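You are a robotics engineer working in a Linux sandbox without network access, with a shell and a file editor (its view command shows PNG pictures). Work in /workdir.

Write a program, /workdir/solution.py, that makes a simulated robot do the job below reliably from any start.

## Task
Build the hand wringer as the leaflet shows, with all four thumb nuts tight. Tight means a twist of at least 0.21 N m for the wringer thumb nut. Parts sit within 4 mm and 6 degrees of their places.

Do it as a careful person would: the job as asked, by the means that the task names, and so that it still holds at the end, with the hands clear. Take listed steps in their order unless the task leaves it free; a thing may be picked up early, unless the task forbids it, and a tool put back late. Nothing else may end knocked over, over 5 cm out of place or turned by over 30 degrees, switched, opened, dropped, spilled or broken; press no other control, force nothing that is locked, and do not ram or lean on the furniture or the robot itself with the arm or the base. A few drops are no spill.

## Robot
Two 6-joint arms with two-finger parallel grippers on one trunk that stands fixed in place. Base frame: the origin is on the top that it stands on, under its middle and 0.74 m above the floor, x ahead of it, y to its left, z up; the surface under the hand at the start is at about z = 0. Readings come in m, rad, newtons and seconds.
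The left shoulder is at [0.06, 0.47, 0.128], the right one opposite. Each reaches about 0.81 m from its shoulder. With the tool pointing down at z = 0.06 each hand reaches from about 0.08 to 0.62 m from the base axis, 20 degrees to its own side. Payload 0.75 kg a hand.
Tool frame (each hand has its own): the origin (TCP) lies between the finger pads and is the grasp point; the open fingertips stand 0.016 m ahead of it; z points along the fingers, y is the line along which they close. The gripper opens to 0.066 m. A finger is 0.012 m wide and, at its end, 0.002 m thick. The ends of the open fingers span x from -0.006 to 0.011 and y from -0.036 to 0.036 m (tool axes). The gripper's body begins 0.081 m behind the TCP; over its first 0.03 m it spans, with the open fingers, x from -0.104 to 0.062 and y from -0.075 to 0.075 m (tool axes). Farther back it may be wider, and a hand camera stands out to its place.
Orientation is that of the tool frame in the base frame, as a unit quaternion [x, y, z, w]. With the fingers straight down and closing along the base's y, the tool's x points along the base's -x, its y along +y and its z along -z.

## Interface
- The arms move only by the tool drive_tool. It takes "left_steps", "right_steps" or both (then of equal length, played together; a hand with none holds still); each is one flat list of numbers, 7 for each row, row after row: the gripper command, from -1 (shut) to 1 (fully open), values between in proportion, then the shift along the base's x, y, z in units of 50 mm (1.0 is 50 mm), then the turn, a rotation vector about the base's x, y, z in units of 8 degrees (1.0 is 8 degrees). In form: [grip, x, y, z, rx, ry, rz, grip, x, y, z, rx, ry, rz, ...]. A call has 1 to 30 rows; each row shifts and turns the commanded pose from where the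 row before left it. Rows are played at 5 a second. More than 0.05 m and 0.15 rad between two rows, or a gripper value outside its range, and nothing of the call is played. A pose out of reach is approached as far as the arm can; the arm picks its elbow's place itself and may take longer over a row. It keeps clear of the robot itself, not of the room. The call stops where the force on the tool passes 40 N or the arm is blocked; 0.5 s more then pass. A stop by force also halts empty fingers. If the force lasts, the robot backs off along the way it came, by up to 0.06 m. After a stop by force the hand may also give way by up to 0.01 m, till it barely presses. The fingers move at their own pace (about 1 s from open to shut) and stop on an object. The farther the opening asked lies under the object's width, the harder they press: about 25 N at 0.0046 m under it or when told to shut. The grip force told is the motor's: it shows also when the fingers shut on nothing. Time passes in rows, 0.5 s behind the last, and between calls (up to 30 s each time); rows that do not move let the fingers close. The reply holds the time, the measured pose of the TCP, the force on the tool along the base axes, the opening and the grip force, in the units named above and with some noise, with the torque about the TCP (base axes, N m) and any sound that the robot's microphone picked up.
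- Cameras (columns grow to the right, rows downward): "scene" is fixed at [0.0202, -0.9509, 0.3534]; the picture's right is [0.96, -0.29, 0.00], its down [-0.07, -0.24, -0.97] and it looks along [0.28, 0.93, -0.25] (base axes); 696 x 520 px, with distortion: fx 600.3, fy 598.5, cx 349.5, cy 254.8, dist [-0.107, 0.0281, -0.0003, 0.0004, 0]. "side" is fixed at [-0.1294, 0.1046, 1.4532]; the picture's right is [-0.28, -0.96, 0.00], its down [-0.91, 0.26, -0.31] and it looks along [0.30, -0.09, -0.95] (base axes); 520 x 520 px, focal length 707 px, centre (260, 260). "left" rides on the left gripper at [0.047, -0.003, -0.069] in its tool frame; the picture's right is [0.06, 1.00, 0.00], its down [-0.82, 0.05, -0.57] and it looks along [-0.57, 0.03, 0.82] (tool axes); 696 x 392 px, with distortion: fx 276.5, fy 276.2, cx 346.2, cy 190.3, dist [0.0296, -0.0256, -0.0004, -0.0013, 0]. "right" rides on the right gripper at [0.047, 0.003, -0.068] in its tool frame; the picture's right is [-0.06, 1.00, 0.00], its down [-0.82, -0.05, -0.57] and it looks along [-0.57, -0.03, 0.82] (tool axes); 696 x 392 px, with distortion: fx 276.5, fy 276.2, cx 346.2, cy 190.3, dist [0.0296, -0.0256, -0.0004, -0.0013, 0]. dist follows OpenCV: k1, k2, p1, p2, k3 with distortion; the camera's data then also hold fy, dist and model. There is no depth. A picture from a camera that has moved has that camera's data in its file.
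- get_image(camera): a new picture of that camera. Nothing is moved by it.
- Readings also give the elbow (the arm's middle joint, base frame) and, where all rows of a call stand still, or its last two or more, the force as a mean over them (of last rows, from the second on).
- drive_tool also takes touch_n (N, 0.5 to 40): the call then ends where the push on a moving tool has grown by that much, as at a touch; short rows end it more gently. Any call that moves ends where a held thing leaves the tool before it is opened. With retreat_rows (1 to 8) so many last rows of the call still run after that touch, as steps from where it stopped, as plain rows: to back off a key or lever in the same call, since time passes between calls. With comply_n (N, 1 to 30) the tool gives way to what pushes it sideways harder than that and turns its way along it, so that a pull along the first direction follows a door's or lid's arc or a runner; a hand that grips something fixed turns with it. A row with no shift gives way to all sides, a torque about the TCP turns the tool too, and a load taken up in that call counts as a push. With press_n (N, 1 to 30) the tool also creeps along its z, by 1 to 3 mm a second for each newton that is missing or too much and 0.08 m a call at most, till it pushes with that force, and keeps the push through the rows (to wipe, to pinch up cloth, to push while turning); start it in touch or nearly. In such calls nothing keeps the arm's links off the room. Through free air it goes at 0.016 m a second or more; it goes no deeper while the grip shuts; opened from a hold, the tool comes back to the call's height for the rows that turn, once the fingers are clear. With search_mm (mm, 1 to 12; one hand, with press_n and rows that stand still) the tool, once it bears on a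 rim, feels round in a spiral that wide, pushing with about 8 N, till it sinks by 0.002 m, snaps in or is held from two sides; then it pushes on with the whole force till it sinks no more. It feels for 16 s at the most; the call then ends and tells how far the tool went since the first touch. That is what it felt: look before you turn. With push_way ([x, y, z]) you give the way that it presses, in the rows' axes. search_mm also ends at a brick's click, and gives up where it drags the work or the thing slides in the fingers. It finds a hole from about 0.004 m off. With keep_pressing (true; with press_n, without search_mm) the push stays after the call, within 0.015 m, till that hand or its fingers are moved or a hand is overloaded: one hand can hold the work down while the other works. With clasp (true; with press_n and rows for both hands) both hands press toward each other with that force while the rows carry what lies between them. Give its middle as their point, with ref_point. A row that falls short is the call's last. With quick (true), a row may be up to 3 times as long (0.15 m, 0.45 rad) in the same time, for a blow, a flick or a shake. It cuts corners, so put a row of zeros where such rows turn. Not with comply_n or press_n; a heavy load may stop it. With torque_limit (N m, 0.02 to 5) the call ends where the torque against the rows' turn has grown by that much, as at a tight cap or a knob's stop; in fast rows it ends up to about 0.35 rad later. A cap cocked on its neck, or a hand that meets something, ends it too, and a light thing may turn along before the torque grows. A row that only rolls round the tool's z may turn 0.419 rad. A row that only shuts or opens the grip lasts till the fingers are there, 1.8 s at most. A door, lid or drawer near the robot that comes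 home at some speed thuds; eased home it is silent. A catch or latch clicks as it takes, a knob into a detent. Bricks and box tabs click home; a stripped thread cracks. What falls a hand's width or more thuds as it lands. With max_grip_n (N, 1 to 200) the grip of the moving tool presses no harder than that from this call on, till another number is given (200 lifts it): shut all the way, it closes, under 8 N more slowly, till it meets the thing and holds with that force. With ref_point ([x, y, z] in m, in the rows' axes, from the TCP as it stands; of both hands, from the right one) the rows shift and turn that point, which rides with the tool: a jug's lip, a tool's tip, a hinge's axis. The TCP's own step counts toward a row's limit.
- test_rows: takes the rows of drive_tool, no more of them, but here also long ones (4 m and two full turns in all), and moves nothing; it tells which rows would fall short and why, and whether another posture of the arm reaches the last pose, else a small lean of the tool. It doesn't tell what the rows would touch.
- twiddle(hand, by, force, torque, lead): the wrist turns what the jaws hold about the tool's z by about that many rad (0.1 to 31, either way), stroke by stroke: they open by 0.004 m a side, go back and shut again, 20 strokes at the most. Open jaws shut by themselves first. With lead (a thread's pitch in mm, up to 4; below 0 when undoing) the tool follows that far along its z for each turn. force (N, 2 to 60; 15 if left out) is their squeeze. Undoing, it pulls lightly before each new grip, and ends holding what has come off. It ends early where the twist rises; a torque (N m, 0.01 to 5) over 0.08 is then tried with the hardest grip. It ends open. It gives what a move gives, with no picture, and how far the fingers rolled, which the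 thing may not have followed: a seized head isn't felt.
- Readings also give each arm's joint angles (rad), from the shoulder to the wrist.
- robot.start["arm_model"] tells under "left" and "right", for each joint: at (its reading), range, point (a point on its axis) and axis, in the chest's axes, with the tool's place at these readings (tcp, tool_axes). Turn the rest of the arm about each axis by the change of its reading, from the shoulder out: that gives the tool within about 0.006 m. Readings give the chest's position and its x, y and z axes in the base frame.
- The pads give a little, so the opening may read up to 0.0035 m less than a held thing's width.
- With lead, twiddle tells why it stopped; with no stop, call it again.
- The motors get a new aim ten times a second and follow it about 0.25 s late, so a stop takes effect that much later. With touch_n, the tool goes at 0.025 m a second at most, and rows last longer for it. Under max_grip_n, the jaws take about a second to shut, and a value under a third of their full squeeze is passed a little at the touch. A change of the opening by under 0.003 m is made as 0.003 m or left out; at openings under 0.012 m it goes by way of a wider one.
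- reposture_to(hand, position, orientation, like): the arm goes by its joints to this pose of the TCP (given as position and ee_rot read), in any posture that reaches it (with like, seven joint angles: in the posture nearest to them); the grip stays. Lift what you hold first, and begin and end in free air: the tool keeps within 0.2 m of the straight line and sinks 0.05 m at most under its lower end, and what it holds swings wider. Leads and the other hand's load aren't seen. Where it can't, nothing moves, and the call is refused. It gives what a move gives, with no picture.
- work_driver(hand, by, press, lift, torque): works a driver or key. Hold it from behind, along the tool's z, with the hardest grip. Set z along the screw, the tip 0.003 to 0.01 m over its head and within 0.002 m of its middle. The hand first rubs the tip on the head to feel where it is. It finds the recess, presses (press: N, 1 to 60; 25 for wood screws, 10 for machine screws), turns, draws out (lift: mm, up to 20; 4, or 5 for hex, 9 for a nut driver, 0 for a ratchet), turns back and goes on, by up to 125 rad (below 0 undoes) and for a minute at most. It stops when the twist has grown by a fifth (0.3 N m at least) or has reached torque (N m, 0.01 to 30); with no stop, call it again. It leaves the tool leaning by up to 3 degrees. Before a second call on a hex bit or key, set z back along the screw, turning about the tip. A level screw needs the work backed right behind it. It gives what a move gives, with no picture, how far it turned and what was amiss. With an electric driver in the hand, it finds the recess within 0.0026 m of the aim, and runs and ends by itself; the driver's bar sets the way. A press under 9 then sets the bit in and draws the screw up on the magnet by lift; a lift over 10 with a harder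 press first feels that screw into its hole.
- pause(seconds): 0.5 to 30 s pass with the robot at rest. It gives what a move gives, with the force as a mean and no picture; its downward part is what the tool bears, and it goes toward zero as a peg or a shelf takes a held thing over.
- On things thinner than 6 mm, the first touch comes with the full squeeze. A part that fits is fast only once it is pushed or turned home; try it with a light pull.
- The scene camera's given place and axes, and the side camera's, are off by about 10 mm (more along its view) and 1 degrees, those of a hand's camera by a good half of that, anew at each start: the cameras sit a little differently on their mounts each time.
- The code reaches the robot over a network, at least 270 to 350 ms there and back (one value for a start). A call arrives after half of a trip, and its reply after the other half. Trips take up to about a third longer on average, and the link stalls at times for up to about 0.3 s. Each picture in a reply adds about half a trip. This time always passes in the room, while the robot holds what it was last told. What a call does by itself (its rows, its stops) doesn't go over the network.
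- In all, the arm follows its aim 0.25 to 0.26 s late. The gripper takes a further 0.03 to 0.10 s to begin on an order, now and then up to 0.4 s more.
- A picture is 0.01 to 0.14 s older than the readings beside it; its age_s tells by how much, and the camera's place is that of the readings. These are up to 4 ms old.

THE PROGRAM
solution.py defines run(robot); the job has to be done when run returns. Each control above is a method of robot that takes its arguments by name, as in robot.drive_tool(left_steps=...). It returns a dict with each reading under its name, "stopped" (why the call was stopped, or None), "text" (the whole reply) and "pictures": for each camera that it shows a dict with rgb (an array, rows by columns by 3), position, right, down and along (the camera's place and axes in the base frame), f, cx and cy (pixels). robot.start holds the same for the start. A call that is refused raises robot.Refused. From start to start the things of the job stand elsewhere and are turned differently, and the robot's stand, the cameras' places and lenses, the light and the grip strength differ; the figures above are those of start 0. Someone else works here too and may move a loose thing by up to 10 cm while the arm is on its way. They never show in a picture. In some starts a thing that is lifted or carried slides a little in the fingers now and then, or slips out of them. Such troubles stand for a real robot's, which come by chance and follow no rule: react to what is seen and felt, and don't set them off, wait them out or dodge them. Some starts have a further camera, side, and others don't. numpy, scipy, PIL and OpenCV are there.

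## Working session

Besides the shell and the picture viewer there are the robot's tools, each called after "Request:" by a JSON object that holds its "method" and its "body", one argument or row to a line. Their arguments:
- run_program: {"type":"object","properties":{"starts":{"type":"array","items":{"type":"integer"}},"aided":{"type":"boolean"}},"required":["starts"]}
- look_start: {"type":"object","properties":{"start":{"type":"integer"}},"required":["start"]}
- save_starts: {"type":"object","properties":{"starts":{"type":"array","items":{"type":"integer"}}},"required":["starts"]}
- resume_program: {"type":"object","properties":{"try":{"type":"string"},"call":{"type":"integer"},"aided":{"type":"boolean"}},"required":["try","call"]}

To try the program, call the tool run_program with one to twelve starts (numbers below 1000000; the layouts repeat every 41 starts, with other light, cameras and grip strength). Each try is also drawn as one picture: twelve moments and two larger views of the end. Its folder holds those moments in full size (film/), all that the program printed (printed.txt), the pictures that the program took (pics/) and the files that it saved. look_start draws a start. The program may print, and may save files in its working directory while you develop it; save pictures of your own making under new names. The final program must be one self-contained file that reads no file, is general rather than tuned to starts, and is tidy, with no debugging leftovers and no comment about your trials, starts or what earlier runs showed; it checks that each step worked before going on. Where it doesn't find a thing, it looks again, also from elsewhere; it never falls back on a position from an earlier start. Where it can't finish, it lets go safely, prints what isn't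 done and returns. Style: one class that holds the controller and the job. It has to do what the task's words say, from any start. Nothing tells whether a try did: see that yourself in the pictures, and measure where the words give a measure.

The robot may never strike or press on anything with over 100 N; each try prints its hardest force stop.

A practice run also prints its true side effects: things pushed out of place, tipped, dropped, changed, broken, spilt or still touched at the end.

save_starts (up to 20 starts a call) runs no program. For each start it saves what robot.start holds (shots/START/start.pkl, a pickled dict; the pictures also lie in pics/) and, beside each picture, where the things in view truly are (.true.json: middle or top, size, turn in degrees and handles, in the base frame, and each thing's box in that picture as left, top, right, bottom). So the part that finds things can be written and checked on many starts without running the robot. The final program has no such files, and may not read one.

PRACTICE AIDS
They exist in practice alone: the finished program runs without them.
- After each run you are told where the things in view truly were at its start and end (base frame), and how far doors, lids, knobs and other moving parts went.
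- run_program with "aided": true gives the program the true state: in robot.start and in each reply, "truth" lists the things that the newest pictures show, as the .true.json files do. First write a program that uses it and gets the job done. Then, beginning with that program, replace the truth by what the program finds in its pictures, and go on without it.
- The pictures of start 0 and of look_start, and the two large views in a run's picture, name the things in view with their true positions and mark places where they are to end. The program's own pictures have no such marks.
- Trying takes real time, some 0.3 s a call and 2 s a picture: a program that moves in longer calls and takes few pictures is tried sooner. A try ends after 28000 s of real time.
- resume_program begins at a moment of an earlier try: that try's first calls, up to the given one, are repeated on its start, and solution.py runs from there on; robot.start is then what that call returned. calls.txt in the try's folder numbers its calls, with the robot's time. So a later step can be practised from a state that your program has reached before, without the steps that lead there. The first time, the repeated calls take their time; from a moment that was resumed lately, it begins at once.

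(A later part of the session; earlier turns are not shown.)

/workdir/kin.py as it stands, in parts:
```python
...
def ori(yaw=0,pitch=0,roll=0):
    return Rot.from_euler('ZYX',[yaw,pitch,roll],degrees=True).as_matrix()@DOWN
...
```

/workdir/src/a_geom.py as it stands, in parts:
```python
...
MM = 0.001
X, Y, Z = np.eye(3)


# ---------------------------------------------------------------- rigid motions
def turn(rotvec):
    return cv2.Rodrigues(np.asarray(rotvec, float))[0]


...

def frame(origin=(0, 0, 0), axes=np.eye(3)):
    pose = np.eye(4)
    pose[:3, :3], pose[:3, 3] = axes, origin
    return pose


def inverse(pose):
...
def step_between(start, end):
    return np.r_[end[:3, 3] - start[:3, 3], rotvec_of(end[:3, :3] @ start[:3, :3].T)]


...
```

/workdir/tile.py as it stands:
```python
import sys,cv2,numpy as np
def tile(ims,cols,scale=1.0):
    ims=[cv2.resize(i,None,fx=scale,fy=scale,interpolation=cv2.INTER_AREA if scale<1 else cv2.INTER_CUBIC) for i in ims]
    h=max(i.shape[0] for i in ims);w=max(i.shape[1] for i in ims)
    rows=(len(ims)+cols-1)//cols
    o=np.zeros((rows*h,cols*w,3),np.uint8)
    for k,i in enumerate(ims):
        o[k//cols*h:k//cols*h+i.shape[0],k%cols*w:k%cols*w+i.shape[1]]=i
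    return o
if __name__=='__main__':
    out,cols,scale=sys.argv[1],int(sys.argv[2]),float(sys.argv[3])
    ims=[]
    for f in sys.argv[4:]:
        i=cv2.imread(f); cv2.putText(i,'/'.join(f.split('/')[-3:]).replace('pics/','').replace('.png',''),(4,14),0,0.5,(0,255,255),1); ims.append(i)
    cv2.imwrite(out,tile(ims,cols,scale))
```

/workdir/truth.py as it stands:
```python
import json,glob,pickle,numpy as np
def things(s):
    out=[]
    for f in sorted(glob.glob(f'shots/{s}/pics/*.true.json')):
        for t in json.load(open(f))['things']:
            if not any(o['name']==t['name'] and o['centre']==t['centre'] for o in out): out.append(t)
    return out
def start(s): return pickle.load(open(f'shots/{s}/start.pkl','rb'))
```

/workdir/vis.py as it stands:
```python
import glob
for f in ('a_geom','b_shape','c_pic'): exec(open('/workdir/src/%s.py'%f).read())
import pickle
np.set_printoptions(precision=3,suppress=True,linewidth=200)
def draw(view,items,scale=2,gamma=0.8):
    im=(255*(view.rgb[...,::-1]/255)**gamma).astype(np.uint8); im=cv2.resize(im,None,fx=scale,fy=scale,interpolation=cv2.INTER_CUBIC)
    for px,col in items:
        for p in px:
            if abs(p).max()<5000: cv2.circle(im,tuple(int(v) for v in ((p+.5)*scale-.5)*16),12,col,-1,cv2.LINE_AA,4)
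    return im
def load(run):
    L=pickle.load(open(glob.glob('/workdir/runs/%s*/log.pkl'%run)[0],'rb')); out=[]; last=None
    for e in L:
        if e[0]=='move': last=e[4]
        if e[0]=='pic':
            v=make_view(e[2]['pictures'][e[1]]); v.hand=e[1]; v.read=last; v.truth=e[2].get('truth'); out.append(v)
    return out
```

View /workdir/v/a.png

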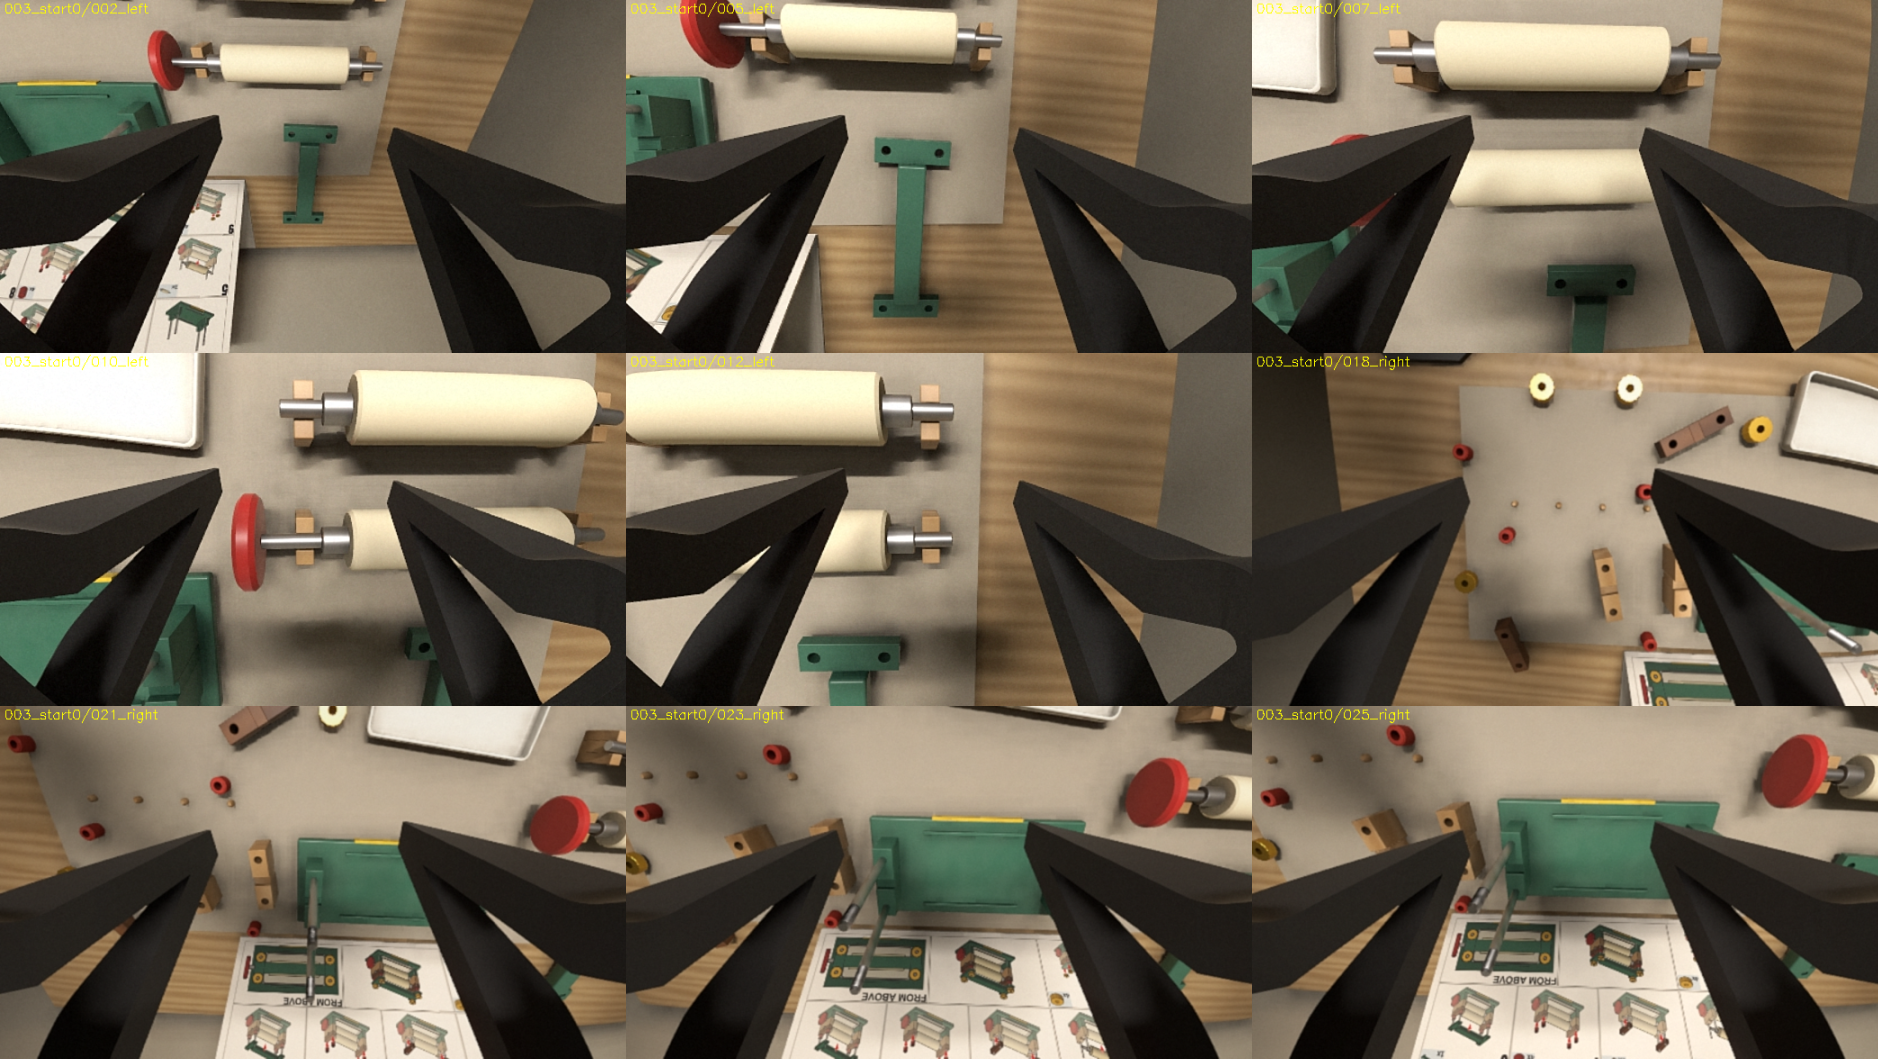

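View /workdir/v/b.png

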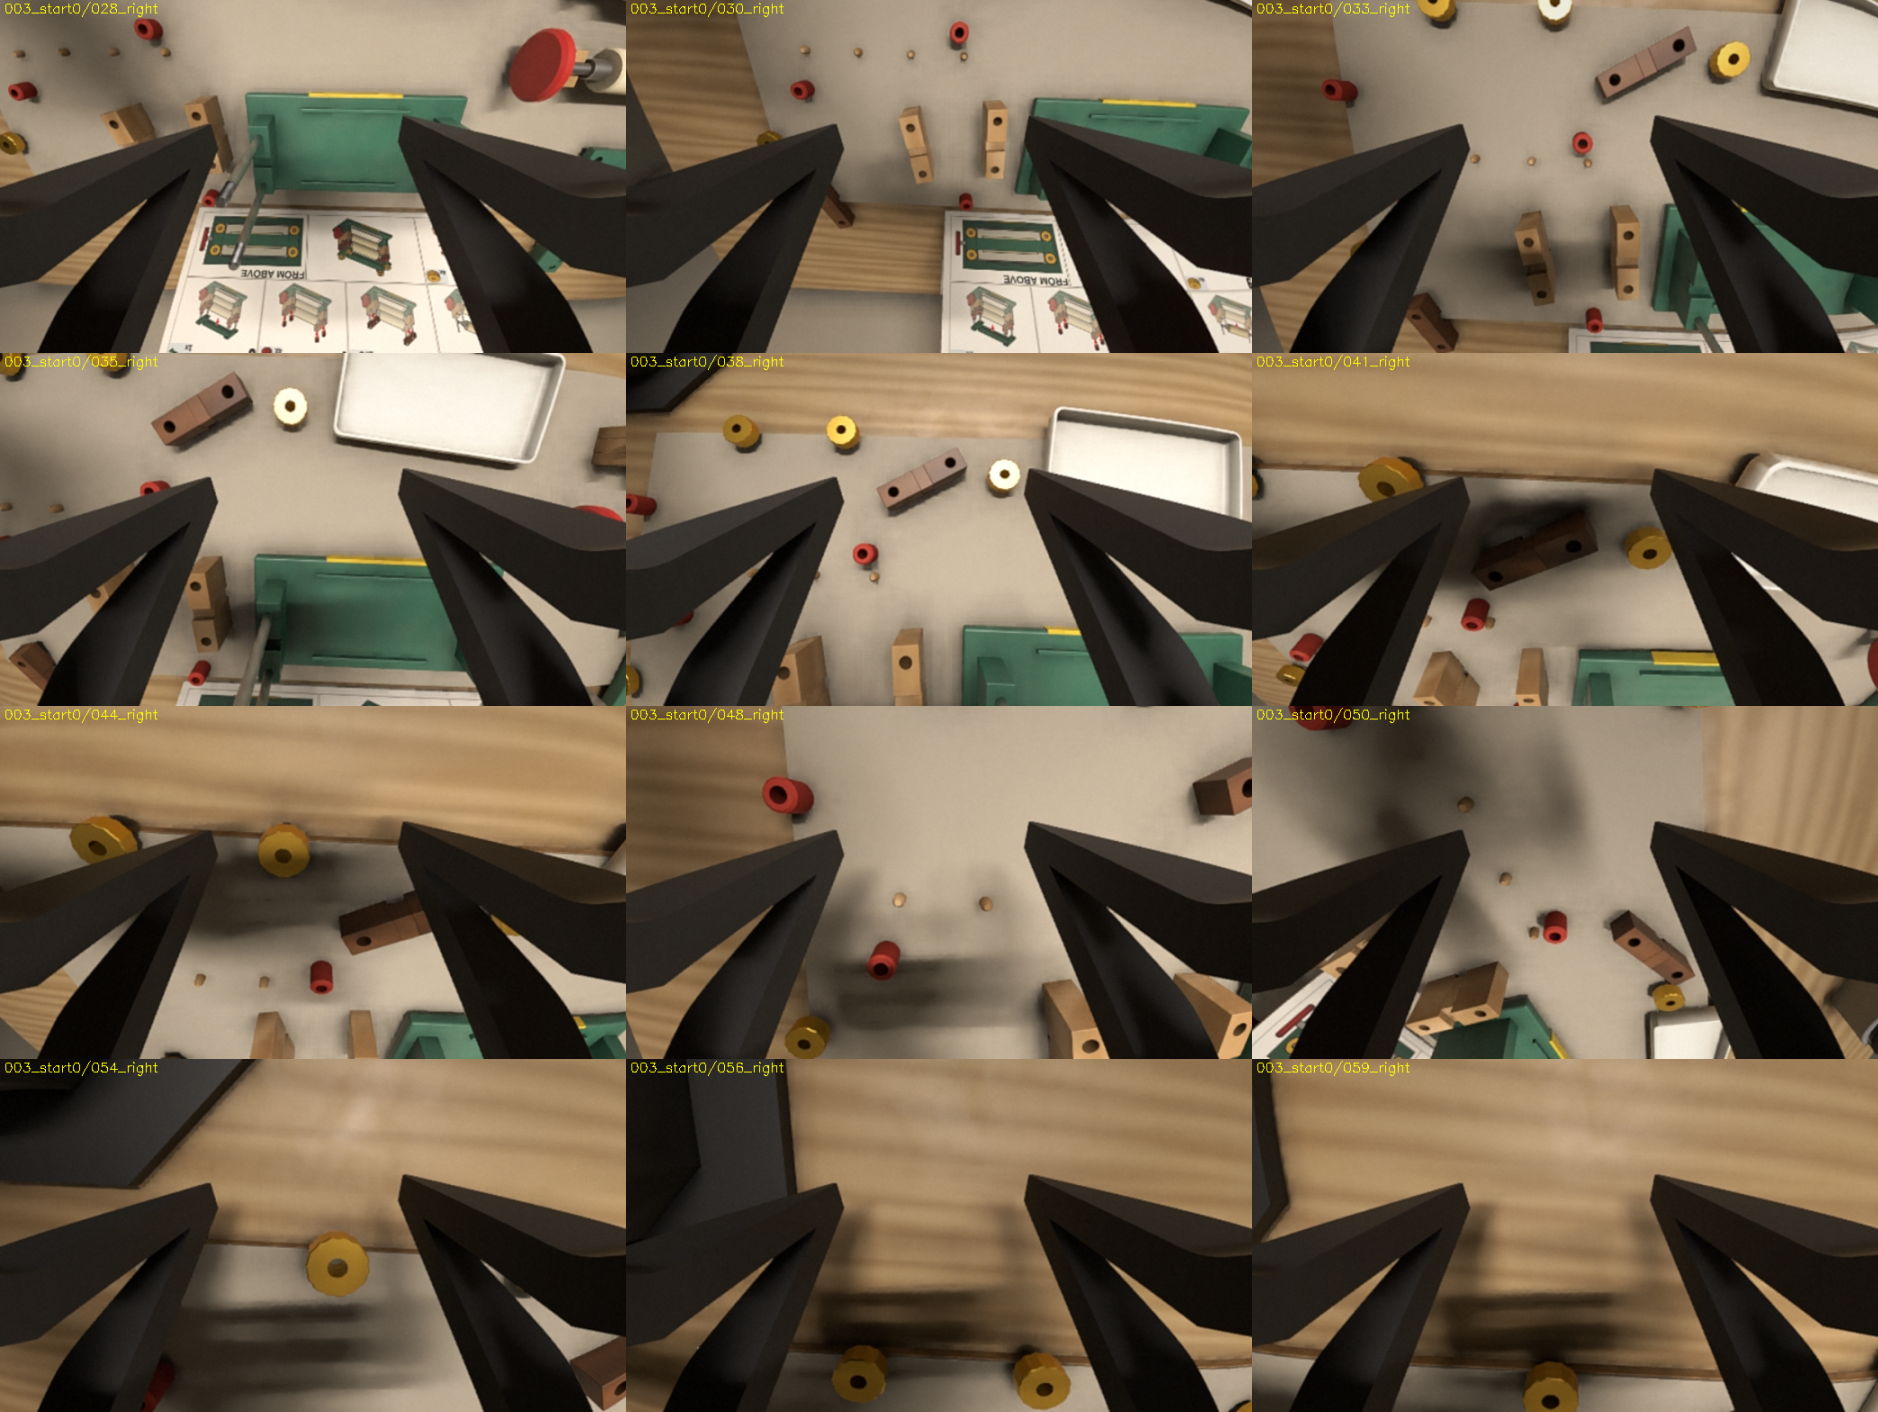

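```bash
cd /workdir && cat > t8.py <<'E'
from truth import *
import collections
for s in range(40):
    T=things(s); st=start(s)
    d=[t for t in T if t['name']=='drive roller']; p=[t for t in T if t['name']=='pressure roller']; y=[t for t in T if 'yoke' in t['name']]; pan=[t for t in T if 'pan' in t['name']]
    f=lambda l:(l[0]['centre'],l[0]['yaw'],l[0]['tilt']) if l else None
    print(s,len(T),f(d),f(p)[0] if p else None,f(y),f(pan),'side' in st['pictures'])
m=start(0)['arm_model']['right']
for k in m: print(k,m[k])
E
python t8.py
```

```text
0 16 ([0.327, 0.277, 0.05], -90.0, 11) [0.247, 0.29, 0.05] ([0.529, 0.318, 0.018], -2.0, 4) ([0.216, 0.039, 0.018], -96.0, 0) True
1 16 ([0.327, 0.277, 0.05], -90.0, 11) [0.247, 0.29, 0.05] ([0.493, 0.354, 0.019], 37.0, 0) ([0.179, -0.005, 0.017], -38.0, 5) True
2 16 ([0.327, 0.327, 0.05], -90.0, 11) [0.247, 0.34, 0.05] ([0.445, 0.401, 0.019], 84.0, 0) ([0.218, 0.026, 0.018], 61.0, 0) True
3 16 ([0.327, 0.277, 0.05], -90.0, 11) [0.247, 0.29, 0.05] ([0.469, 0.377, 0.019], -114.0, 0) ([0.229, 0.029, 0.018], -169.0, 0) True
4 16 ([0.327, 0.227, 0.05], -90.0, 11) [0.247, 0.24, 0.05] ([0.514, 0.283, 0.019], 146.0, 0) ([0.224, -0.001, 0.018], 172.0, 0) True
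5 16 ([0.327, 0.277, 0.05], -90.0, 11) [0.247, 0.29, 0.05] ([0.496, 0.359, 0.019], 28.0, 0) ([0.184, 0.011, 0.017], 118.0, 6) True
6 16 ([0.327, 0.277, 0.05], -90.0, 11) [0.247, 0.29, 0.05] ([0.501, 0.362, 0.019], -102.0, 0) ([0.229, -0.058, 0.018], 112.0, 0) True
7 16 ([0.327, 0.277, 0.05], -90.0, 11) [0.247, 0.29, 0.05] ([0.523, 0.3, 0.019], -163.0, 4) ([0.233, 0.008, 0.018], 135.0, 0) True
8 16 ([0.327, 0.277, 0.05], -90.0, 11) [0.247, 0.29, 0.05] ([0.48, 0.349, 0.019], -73.0, 0) ([0.227, 0.001, 0.018], 40.0, 0) True
9 16 ([0.327, 0.327, 0.05], -90.0, 11) [0.247, 0.34, 0.05] ([0.488, 0.404, 0.019], -53.0, 0) ([0.197, 0.099, 0.018], -76.0, 0) True
10 16 ([0.327, 0.277, 0.05], -90.0, 11) [0.247, 0.29, 0.05] ([0.435, 0.362, 0.019], 92.0, 0) ([0.212, -0.061, 0.018], -172.0, 0) True
11 16 ([0.327, 0.277, 0.05], -90.0, 11) [0.247, 0.29, 0.05] ([0.448, 0.28, 0.019], -90.0, 0) ([0.205, -0.05, 0.018], 30.0, 0) True
12 16 ([0.327, 0.277, 0.05], -90.0, 11) [0.247, 0.29, 0.05] ([0.493, 0.339, 0.019], -84.0, 0) ([0.225, -0.005, 0.018], -65.0, 0) True
13 16 ([0.327, 0.277, 0.05], -90.0, 11) [0.247, 0.29, 0.05] ([0.448, 0.28, 0.019], -90.0, 0) ([0.216, 0.051, 0.018], -177.0, 0) True
14 16 ([0.327, 0.277, 0.05], -90.0, 11) [0.247, 0.29, 0.05] ([0.448, 0.28, 0.019], -90.0, 0) ([0.276, 0.005, 0.018], -79.0, 0) True
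15 16 ([0.327, 0.277, 0.05], -90.0, 11) [0.247, 0.29, 0.05] ([0.466, 0.377, 0.019], 66.0, 0) ([0.221, -0.077, 0.018], 158.0, 0) True
16 16 ([0.327, 0.277, 0.05], -90.0, 11) [0.247, 0.29, 0.05] ([0.472, 0.304, 0.019], 89.0, 0) ([0.208, 0.075, 0.018], 81.0, 0) True
17 16 ([0.327, 0.277, 0.05], -90.0, 11) [0.247, 0.29, 0.05] ([0.455, 0.299, 0.019], 100.0, 0) ([0.246, 0.091, 0.018], 3.0, 0) True
18 16 ([0.327, 0.277, 0.05], -90.0, 11) [0.247, 0.29, 0.05] ([0.448, 0.28, 0.019], -90.0, 0) ([0.228, -0.011, 0.018], 6.0, 0) True
19 16 ([0.327, 0.277, 0.05], -90.0, 11) [0.247, 0.29, 0.05] ([0.448, 0.28, 0.019], -90.0, 0) ([0.217, 0.021, 0.018], 54.0, 0) True
20 16 ([0.327, 0.277, 0.05], -90.0, 11) [0.247, 0.29, 0.05] ([0.484, 0.37, 0.019], -111.0, 0) ([0.225, 0.048, 0.018], 85.0, 0) True
21 16 ([0.327, 0.327, 0.05], -90.0, 11) [0.247, 0.34, 0.05] ([0.429, 0.343, 0.019], 92.0, 0) ([0.223, -0.005, 0.018], 159.0, 0) True
22 16 ([0.327, 0.227, 0.05], -90.0, 11) [0.247, 0.24, 0.05] ([0.448, 0.23, 0.019], -90.0, 0) ([0.186, -0.103, 0.017], -116.0, 7) True
23 16 ([0.327, 0.277, 0.05], -90.0, 11) [0.247, 0.29, 0.05] ([0.443, 0.323, 0.019], 79.0, 0) ([0.21, 0.046, 0.018], 147.0, 0) True
24 16 ([0.327, 0.277, 0.05], -90.0, 11) [0.247, 0.29, 0.05] ([0.447, 0.369, 0.019], -81.0, 0) ([0.185, -0.1, 0.017], 176.0, 6) True
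25 16 ([0.327, 0.227, 0.05], -90.0, 11) [0.247, 0.24, 0.05] ([0.498, 0.25, 0.019], -174.0, 0) ([0.189, 0.018, 0.018], -115.0, 0) True
26 16 ([0.327, 0.277, 0.05], -90.0, 11) [0.247, 0.29, 0.05] ([0.448, 0.28, 0.019], -90.0, 0) ([0.221, -0.003, 0.018], 109.0, 0) True
27 16 ([0.327, 0.277, 0.05], -90.0, 11) [0.247, 0.29, 0.05] ([0.486, 0.372, 0.019], 68.0, 0) ([0.228, -0.023, 0.018], 153.0, 0) True
28 16 ([0.327, 0.277, 0.05], -90.0, 11) [0.247, 0.29, 0.05] ([0.455, 0.364, 0.019], 111.0, 0) ([0.228, 0.061, 0.018], 89.0, 0) True
29 16 ([0.327, 0.277, 0.05], -90.0, 11) [0.247, 0.29, 0.05] ([0.514, 0.333, 0.019], -15.0, 0) ([0.263, 0.0, 0.018], -90.0, 0) True
30 16 ([0.327, 0.277, 0.05], -90.0, 11) [0.247, 0.29, 0.05] ([0.523, 0.299, 0.019], 170.0, 4) ([0.241, -0.111, 0.018], -178.0, 0) True
31 16 ([0.327, 0.277, 0.05], -90.0, 11) [0.247, 0.29, 0.05] ([0.494, 0.327, 0.019], 25.0, 0) ([0.189, 0.063, 0.018], -93.0, 0) True
32 16 ([0.327, 0.277, 0.05], -90.0, 11) [0.247, 0.29, 0.05] ([0.476, 0.356, 0.019], -94.0, 0) ([0.234, 0.015, 0.018], 99.0, 0) True
33 16 ([0.327, 0.277, 0.05], -90.0, 11) [0.247, 0.29, 0.05] ([0.498, 0.341, 0.019], -64.0, 0) ([0.226, 0.032, 0.018], 49.0, 0) True
34 16 ([0.327, 0.277, 0.05], -90.0, 11) [0.247, 0.29, 0.05] ([0.518, 0.383, 0.019], 135.0, 0) ([0.195, 0.022, 0.018], 22.0, 0) True
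35 16 ([0.327, 0.327, 0.05], -90.0, 11) [0.247, 0.34, 0.05] ([0.448, 0.33, 0.019], -90.0, 0) ([0.246, 0.078, 0.018], -95.0, 0) True
36 16 ([0.327, 0.327, 0.05], -90.0, 11) [0.247, 0.34, 0.05] ([0.448, 0.33, 0.019], -90.0, 0) ([0.263, 0.05, 0.018], -90.0, 0) True
37 16 ([0.327, 0.327, 0.05], -90.0, 11) [0.247, 0.34, 0.05] ([0.448, 0.33, 0.019], -90.0, 0) ([0.183, 0.044, 0.017], 93.0, 10) True
38 16 ([0.327, 0.327, 0.05], -90.0, 11) [0.247, 0.34, 0.05] ([0.442, 0.304, 0.019], -85.0, 0) ([0.263, 0.05, 0.018], -90.0, 0) True
39 16 ([0.327, 0.277, 0.05], -90.0, 11) [0.247, 0.29, 0.05] ([0.519, 0.314, 0.019], 179.0, 5) ([0.289, -0.067, 0.018], -91.0, 0) True
at [0.35151, -0.37176, 0.0, 1.61705, -0.00087, 1.91288, 0.35029]
range [[-3.05433, 3.05433], [-1.81514, 1.22173], [0.0, 0.0], [0.03491, 3.10669], [-3.05433, 3.05433], [-1.8326, 2.19911], [-3.05433, 3.05433]]
point [[0.06, -0.47, -0.048], [0.06, -0.47, 0.0], [0.06, -0.47, 0.0], [0.0098, -0.4884, 0.3012], [0.1877, -0.4232, 0.3651], [0.2767, -0.3906, 0.3971], [0.2751, -0.3912, 0.2924]]
axis [[0.0, 0.0, 1.0], [-0.3443, 0.9389, 0.0], [0.0, 0.0, 0.0], [-0.3443, 0.9389, 0.0], [0.8896, 0.3262, 0.3198], [-0.344, 0.939, -0.0009], [-0.0153, -0.0066, -0.9999]]
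slides [False, False, False, False, False, False, False]
tcp [0.2737, -0.3919, 0.1974]
tool_axes [[-0.9999, -0.0001, 0.0145], [-0.0002, 1.0, -0.0066], [-0.0145, -0.0066, -0.9999]]
```

```bash
cd /workdir && ls runs/004_start8/pics | tr '\n' ' '; ls runs/003_start0; cat runs/003_start0/calls.txt | head -30
```

```text
000_left.json 000_left.png 000_right.json 000_right.png 000_scene.json 000_scene.png 000_side.json 000_side.png 005_left.json 005_left.png 007_left.json 007_left.png 010_left.json 010_left.png 012_left.json 012_left.png 014_left.json 014_left.png 017_left.json 017_left.png 019_left.json 019_left.png 022_left.json 022_left.png 024_left.json 024_left.png 026_left.json 026_left.png 029_left.json 029_left.png 031_left.json 031_left.png 034_left.json 034_left.png 037_left.json 037_left.png 039_left.json 039_left.png 042_left.json 042_left.png 044_left.json 044_left.png 047_left.json 047_left.png 049_left.json 049_left.png 052_left.json 052_left.png 054_left.json 054_left.png 057_left.json 057_left.png 059_left.json 059_left.png 061_left.json 061_left.png 064_left.json 064_left.png 066_left.json 066_left.png 069_left.json 069_left.png 071_left.json 071_left.png 074_right.json 074_right.png 076_right.json 076_right.png 079_right.json 079_right.png 081_right.json 081_right.png 083_right.json 083_right.png 086_right.json 086_right.png 088_right.json 088_right.png 091_right.json 091_right.png 093_right.json 093_right.png 095_right.json 095_right.png 098_right.json 098_right.png 100_right.json 100_right.png 102_right.json 102_right.png 105_right.json 105_right.png 107_right.json 107_right.png 109_right.json 109_right.png 112_right.json 112_right.png 114_right.json 114_right.png 116_right.json 116_right.png 119_right.json 119_right.png 121_right.json 121_right.png 124_right.json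 124_right.png 126_right.json 126_right.png 128_right.json 128_right.png 130_right.json 130_right.png 133_right.json 133_right.png 135_right.json 135_right.png 138_right.json 138_right.png calls.txt
film
film.png
log.pkl
pics
printed.txt
solution.py
1 3.4 s drive_tool
2 3.8 s get_image
3 6.3 s drive_tool
4 6.7 s get_image
5 9.1 s drive_tool
6 9.5 s get_image
7 11.8 s drive_tool
8 12.2 s get_image
9 15.1 s drive_tool
10 15.4 s get_image
11 18.2 s drive_tool
12 18.6 s get_image
13 19.2 s get_image
14 21.7 s drive_tool
15 22.1 s get_image
16 24.9 s drive_tool
17 25.3 s get_image
18 27.0 s drive_tool
19 27.3 s get_image
20 28.6 s drive_tool
21 29.1 s get_image
22 30.3 s drive_tool
23 30.7 s get_image
24 33.6 s drive_tool
25 34.0 s get_image
26 36.0 s drive_tool
27 36.4 s get_image
28 39.0 s drive_tool
29 39.5 s get_image
30 41.5 s drive_tool
```

```bash
cd /workdir && python - <<'E'
from vis import *
from tile import tile
V=load('004')
W=[v for v in V if v.hand=='left']
ims=[]
for v in W[21:27]:
    print(v.read['left_width'])
    ims.append(draw(v,[],1.3,0.5))
cv2.imwrite('v/a.png',tile(ims,2))
E
```

```text
0.0659
0.0499
0.033
0.017
0.0
0.0653
```

View /workdir/v/a.png

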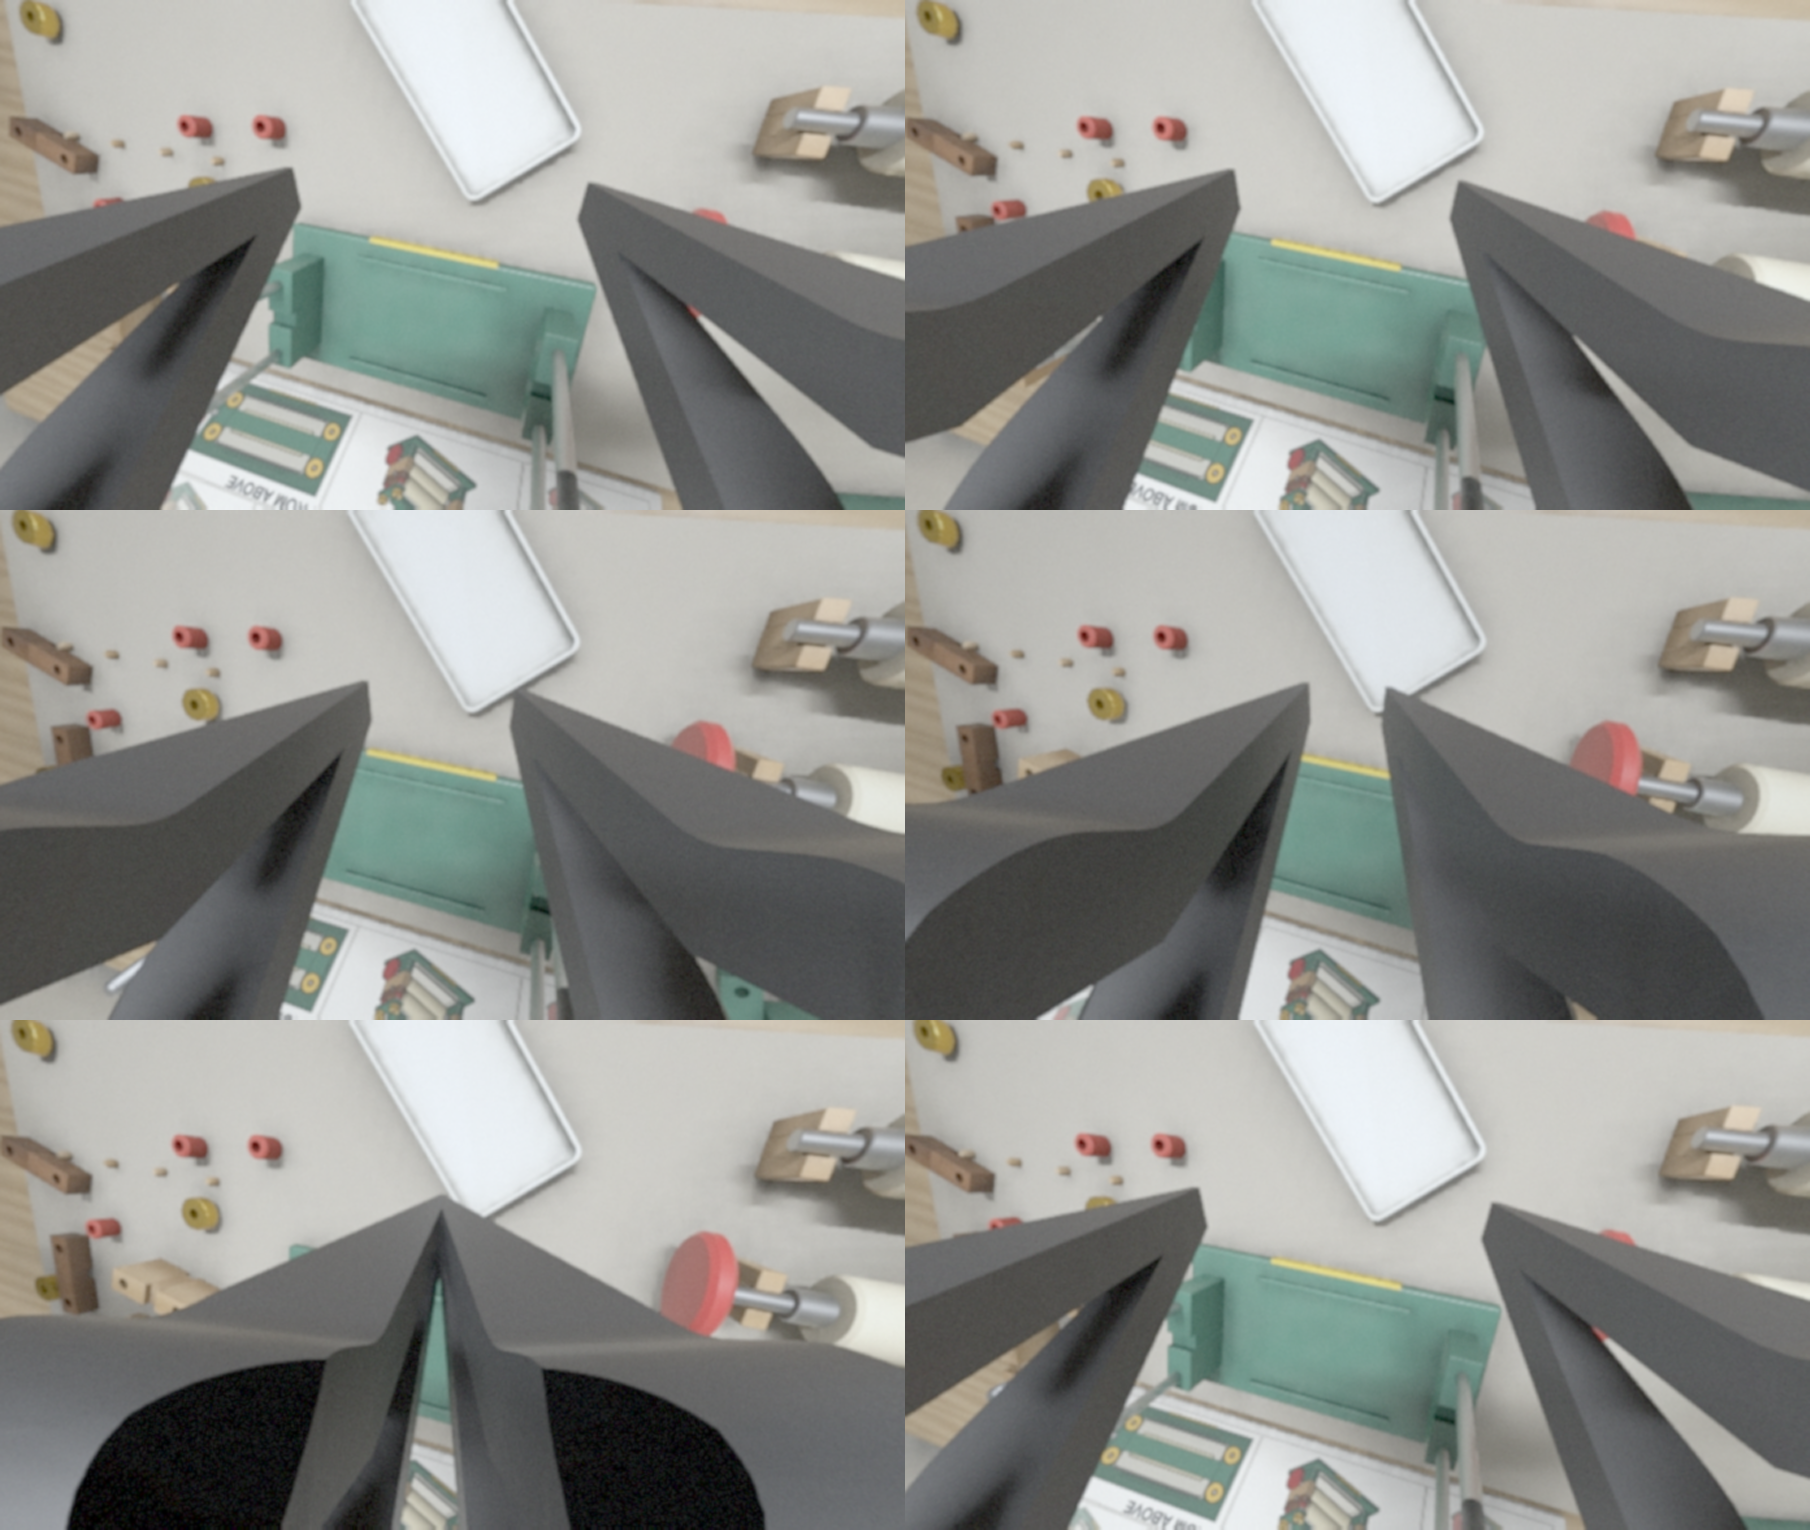

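```bash
cd /workdir && cat > src/d_arm.py <<'E'
# ---------------------------------------------------------------- arm kinematics

def make_arm(start, hand):
    """An arm's measures, from the model that the robot gives: waist, shoulder, elbow and a three-joint wrist."""
    model = start['arm_model'][hand]
    points, at = np.array(model['point']), np.array(model['at'])[MOVING_JOINTS]
    upper = points[3] - points[1]
    outward = np.cos(at[0]) * upper[0] + np.sin(at[0]) * upper[1]
    return Record(hand=hand, side=1 if hand == 'left' else -1, limits=np.array(model['range'])[MOVING_JOINTS],
                  shoulder=points[1] + start['chest position'], bend=np.arctan2(outward, upper[2]) - at[1],
                  upper=np.linalg.norm(upper), fore=np.linalg.norm(points[5] - points[3]),
                  last=np.linalg.norm(np.array(model['tcp']) - points[5]))


def spun(axis, angles):
    """Rotations about the y (1) or z (2) axis, for any array of angles."""
    matrix = np.zeros(np.shape(angles) + (3, 3))
    matrix[..., axis, axis] = 1
    matrix[..., axis - 2, axis - 2] = matrix[..., axis - 1, axis - 1] = np.cos(angles)
    matrix[..., axis - 1, axis - 2], matrix[..., axis - 2, axis - 1] = np.sin(angles), -np.sin(angles)
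    return matrix


def linkage(arm, joints):
    """Elbow, wrist, joint axes and tool pose for one or many sets of joint angles."""
    q = np.moveaxis(np.asarray(joints, float), -1, 0)
    waist = spun(2, q[0])
    fore = waist @ spun(1, q[1] + q[2])
    rolled = fore @ spun(2, q[3])
    axes = rolled @ spun(1, q[4]) @ spun(2, q[5])
    elbow = arm.shoulder + arm.upper * (waist @ spun(1, q[1] + arm.bend))[..., 2]
    wrist = elbow + arm.fore * fore[..., 2]
    hinges = np.stack([waist[..., 2], waist[..., 1], waist[..., 1], fore[..., 2], rolled[..., 1], axes[..., 2]], -2)
    return Record(elbow=elbow, wrist=wrist, hinges=hinges, tool=frame(wrist + arm.last * axes[..., 2], axes))


def joints_for(arm, poses):
    """Joint angles for one or many tool poses, elbow up, and by how much (rad) they stay within the arm's range."""
    reach = poses[..., :3, 3] - arm.last * poses[..., :3, 2] - arm.shoulder
    span = np.linalg.norm(reach, axis=-1)
    cosine = (span ** 2 - arm.upper ** 2 - arm.fore ** 2) / (2 * arm.upper * arm.fore)
    fold = np.arccos(np.clip(cosine, -1, 1))
    waist = np.arctan2(reach[..., 1], reach[..., 0])
    lean = np.arccos(reach[..., 2] / span) - np.arctan2(arm.fore * np.sin(fold), arm.upper + arm.fore * np.cos(fold))
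    rest = np.swapaxes(spun(2, waist) @ spun(1, lean + fold), -1, -2) @ poses[..., :3, :3]
    joints = np.stack([waist, lean - arm.bend, fold + arm.bend, np.arctan2(rest[..., 1, 2], rest[..., 0, 2]),
                       np.arccos(np.clip(rest[..., 2, 2], -1, 1)), np.arctan2(rest[..., 2, 1], -rest[..., 2, 0])], -1)
    spare = np.minimum(joints - arm.limits[:, 0], arm.limits[:, 1] - joints).min(-1)
    return joints, np.min([spare, fold - 0.2 - np.maximum(cosine - 1, 0), joints[..., 4] - 0.25,
                           2.2 - abs(joints[..., 3])], axis=0)


def gravity_torques(arm, joints, load=0.0):
    """Roughly what gravity asks of each joint (N m), with a load (kg) at the fingers."""
    links = linkage(arm, joints)
    tip = links.tool[..., :3, 3]
    pivots = np.stack([links.elbow * 0 + arm.shoulder] * 2 + [links.elbow] + [links.wrist] * 3, -2)
    masses = (((arm.shoulder + links.elbow) / 2, 0.8, 2), ((links.elbow + links.wrist) / 2, 0.6, 3),
              (0.55 * links.wrist + 0.45 * tip, 0.8, 6), (tip, load, 6))
    return sum(mass * (np.arange(6) < borne) * (np.cross(centre[..., None, :] - pivots, -9.81 * Z) * links.hinges).sum(-1)
               for centre, mass, borne in masses)


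E
python - <<'E'
import re
s=open('/workdir/src/a_geom.py').read()
s=s.replace('''def frame(origin=(0, 0, 0), axes=np.eye(3)):
    pose = np.eye(4)
    pose[:3, :3], pose[:3, 3] = axes, origin
    return pose
''','''def frame(origin=(0, 0, 0), axes=np.eye(3)):
    """One pose, or many where origins or axes come as arrays."""
    pose = np.zeros(np.broadcast_shapes(np.shape(origin)[:-1], np.shape(axes)[:-2]) + (4, 4))
    pose[..., :3, :3], pose[..., :3, 3], pose[..., 3, 3] = axes, origin, 1
    return pose
''')
s=s.replace("X, Y, Z = np.eye(3)\n","X, Y, Z = np.eye(3)\nMOVING_JOINTS = [0, 1, 3, 4, 5, 6]\n")
open('/workdir/src/a_geom.py','w').write(s)
E
sed -i "s/('a_geom','b_shape','c_pic')/('a_geom','b_shape','c_pic','d_arm')/" vis.py
python - <<'E'
import os; os.chdir('/workdir')
import sys; sys.path.insert(0,'.')
from vis import *
from truth import start
for s in (0,2,5):
  st=start(s)
  for h in('left','right'):
    A=make_arm(st,h); m=st['arm_model'][h]; q=np.array(m['at'])[MOVING_JOINTS]; T=linkage(A,q).tool
    print(A.shoulder,[round(x,5) for x in(A.bend,A.upper,A.fore,A.last)],(T[:3,3]-m['tcp']-st['chest position'])*1e3,np.abs(T[:3,:3]-np.array(m['tool_axes']).T).max(),joints_for(A,T)[0]-q,gravity_torques(A,q))
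E
cat > solution.py <<'E'
import sys; sys.path.insert(0,'/workdir')
from vis import *
from kin import ori
def run(robot):
    H=('left','right'); A={h:make_arm(robot.start,h) for h in H}; last=robot.start; log=[]
    def q(h): return np.array(last[h+'_joint angles'])[MOVING_JOINTS]
    cmd={h:q(h) for h in H}
    def go(T,tag,hold=1,n=None):
        nonlocal last
        if n is None: n=int(max(1,max(np.ceil(max(np.abs(T[h]-cmd[h]).max()/.07,np.linalg.norm(step_between(linkage(A[h],cmd[h]).tool,linkage(A[h],T[h]).tool)[3:])/.1)) for h in T)))
        rows={}
        for h in T:
            P=linkage(A[h],np.linspace(cmd[h],T[h],n+1)).tool
            rows[h]=[[1,*(s[:3]/.05),*(np.degrees(s[3:])/8)] for s in map(step_between,P,P[1:])]+[[1,0,0,0,0,0,0]]*hold; cmd[h]=T[h]
        for i in range(0,n+hold,30): last=robot.drive_tool(**{h+'_steps':[float(x) for r in rows[h][i:i+30] for x in r] for h in rows})
        note(tag)
    def note(tag): log.append((tag,last['t'],{h:(cmd[h].copy(),q(h),last[h+'_position'],last[h+'_force'],last[h+'_torque']) for h in H},last['stopped']))
    def J(h,x,y,z,yaw=0,pitch=0,roll=0):
        sg=A[h].side; j,m=joints_for(A[h],frame((x,y*sg,z),ori(-yaw*sg,pitch,-roll*sg))); assert m>0,(x,y,z,m); return j
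    note('start')
    go({h:J(h,.40,.20,.24) for h in H},'to',2)
    for k in (1,2,4,8):
        last=robot.pause(seconds=k); note('pause')
    for sg,n in((1,8),(-1,14),(1,10)):
        for i in range(n): go({h:cmd[h]+sg*.004 for h in H},'stair%d'%sg,0)
    for k in (1,2,4): last=robot.pause(seconds=k); note('pause')
    rng=np.random.default_rng(0)
    for i in range(8):
        p=[(.3,.3,.2),(.45,.45,.13),(.25,.5,.18),(.3,.2,.22),(.5,.4,.2),(.22,.3,.2),(.42,.2,.24),(.35,.45,.15)][i]
        T={h:J(h,*p,rng.uniform(-60,60),rng.uniform(-20,0),rng.uniform(-10,0)) for h in H}
        go(T,'big',1)
        for k in range(3):
            sg=rng.choice([-1,1],6)
            go({h:cmd[h]+sg*.04 for h in H},'small',1,n=(1,2,4)[k])
    pickle.dump(log,open('log.pkl','wb'))
    go({'left':J('left',.3,.3,.3),'right':J('right',.3,.3,.3)},'x')
    go({'right':J('right',.3,.05,.22,90)},'x')
    R=frame((0,0,0),ori(-90,0))[:3,:3]@turn(Y*np.radians(-0))
    R=turn(X*np.radians(-115))@ori(-90,0)
    j,m=joints_for(A['left'],frame((.3,.14,.33),R)); print(j,m)
    R=turn(X*np.radians(-55))@ori(-90,0)
    j,m=joints_for(A['left'],frame((.3,.14,.29),R)); print(j,m)
    go({'left':j},'x')
    for yaw in (90,45,0,-45,-90):
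        go({'right':J('right',.3,.07,.22,yaw)},'x'); robot.get_image(camera='left')
    robot.get_image(camera='scene')
E
```

```text
[0.06  0.47  0.128] [np.float64(-1.61852), np.float64(0.30586), np.float64(0.29996), np.float64(0.19967)] [-209.409  504.844   55.707] 0.0484581772409093 [-0.  0.  0.  0. -0. -0.] [ 0.    -1.01   2.832 -0.001 -0.019  0.   ]
[ 0.06  -0.47   0.128] [np.float64(0.19608), np.float64(0.30591), np.float64(0.3), np.float64(0.19973)] [-0.087  0.066  0.036] 0.0007869511847219384 [ 0.  0.  0.  0. -0.  0.] [ 0.     2.111  3.056  0.001 -0.012 -0.   ]
[0.06  0.47  0.128] [np.float64(0.19576), np.float64(0.30584), np.float64(0.30005), np.float64(0.19974)] [-0.041 -3.424 -0.055] 0.002983603589646161 [ 0.  0. -0.  0.  0.  0.] [ 0.     3.993  3.14  -0.001 -0.015  0.   ]
[ 0.06  -0.47   0.128] [np.float64(0.1959), np.float64(0.30591), np.float64(0.3), np.float64(0.19973)] [-0.055 -0.028 -0.007] 0.0008292783314761756 [ 0. -0. -0.  0.  0. -0.] [ 0.     3.181  3.134  0.001 -0.012 -0.   ]
[0.06  0.47  0.128] [np.float64(0.19604), np.float64(0.30585), np.float64(0.29997), np.float64(0.19974)] [-0.083 -2.78  -0.033] 0.0016106892645162258 [-0. -0.  0. -0.  0. -0.] [ 0.     3.917  3.207 -0.    -0.014 -0.   ]
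[ 0.06  -0.47   0.128] [np.float64(0.19603), np.float64(0.30592), np.float64(0.29994), np.float64(0.19973)] [-0.073 -0.054 -0.014] 0.0008590640859925981 [-0.  0. -0.  0.  0. -0.] [ 0.     2.658  3.028  0.001 -0.013 -0.   ]
```

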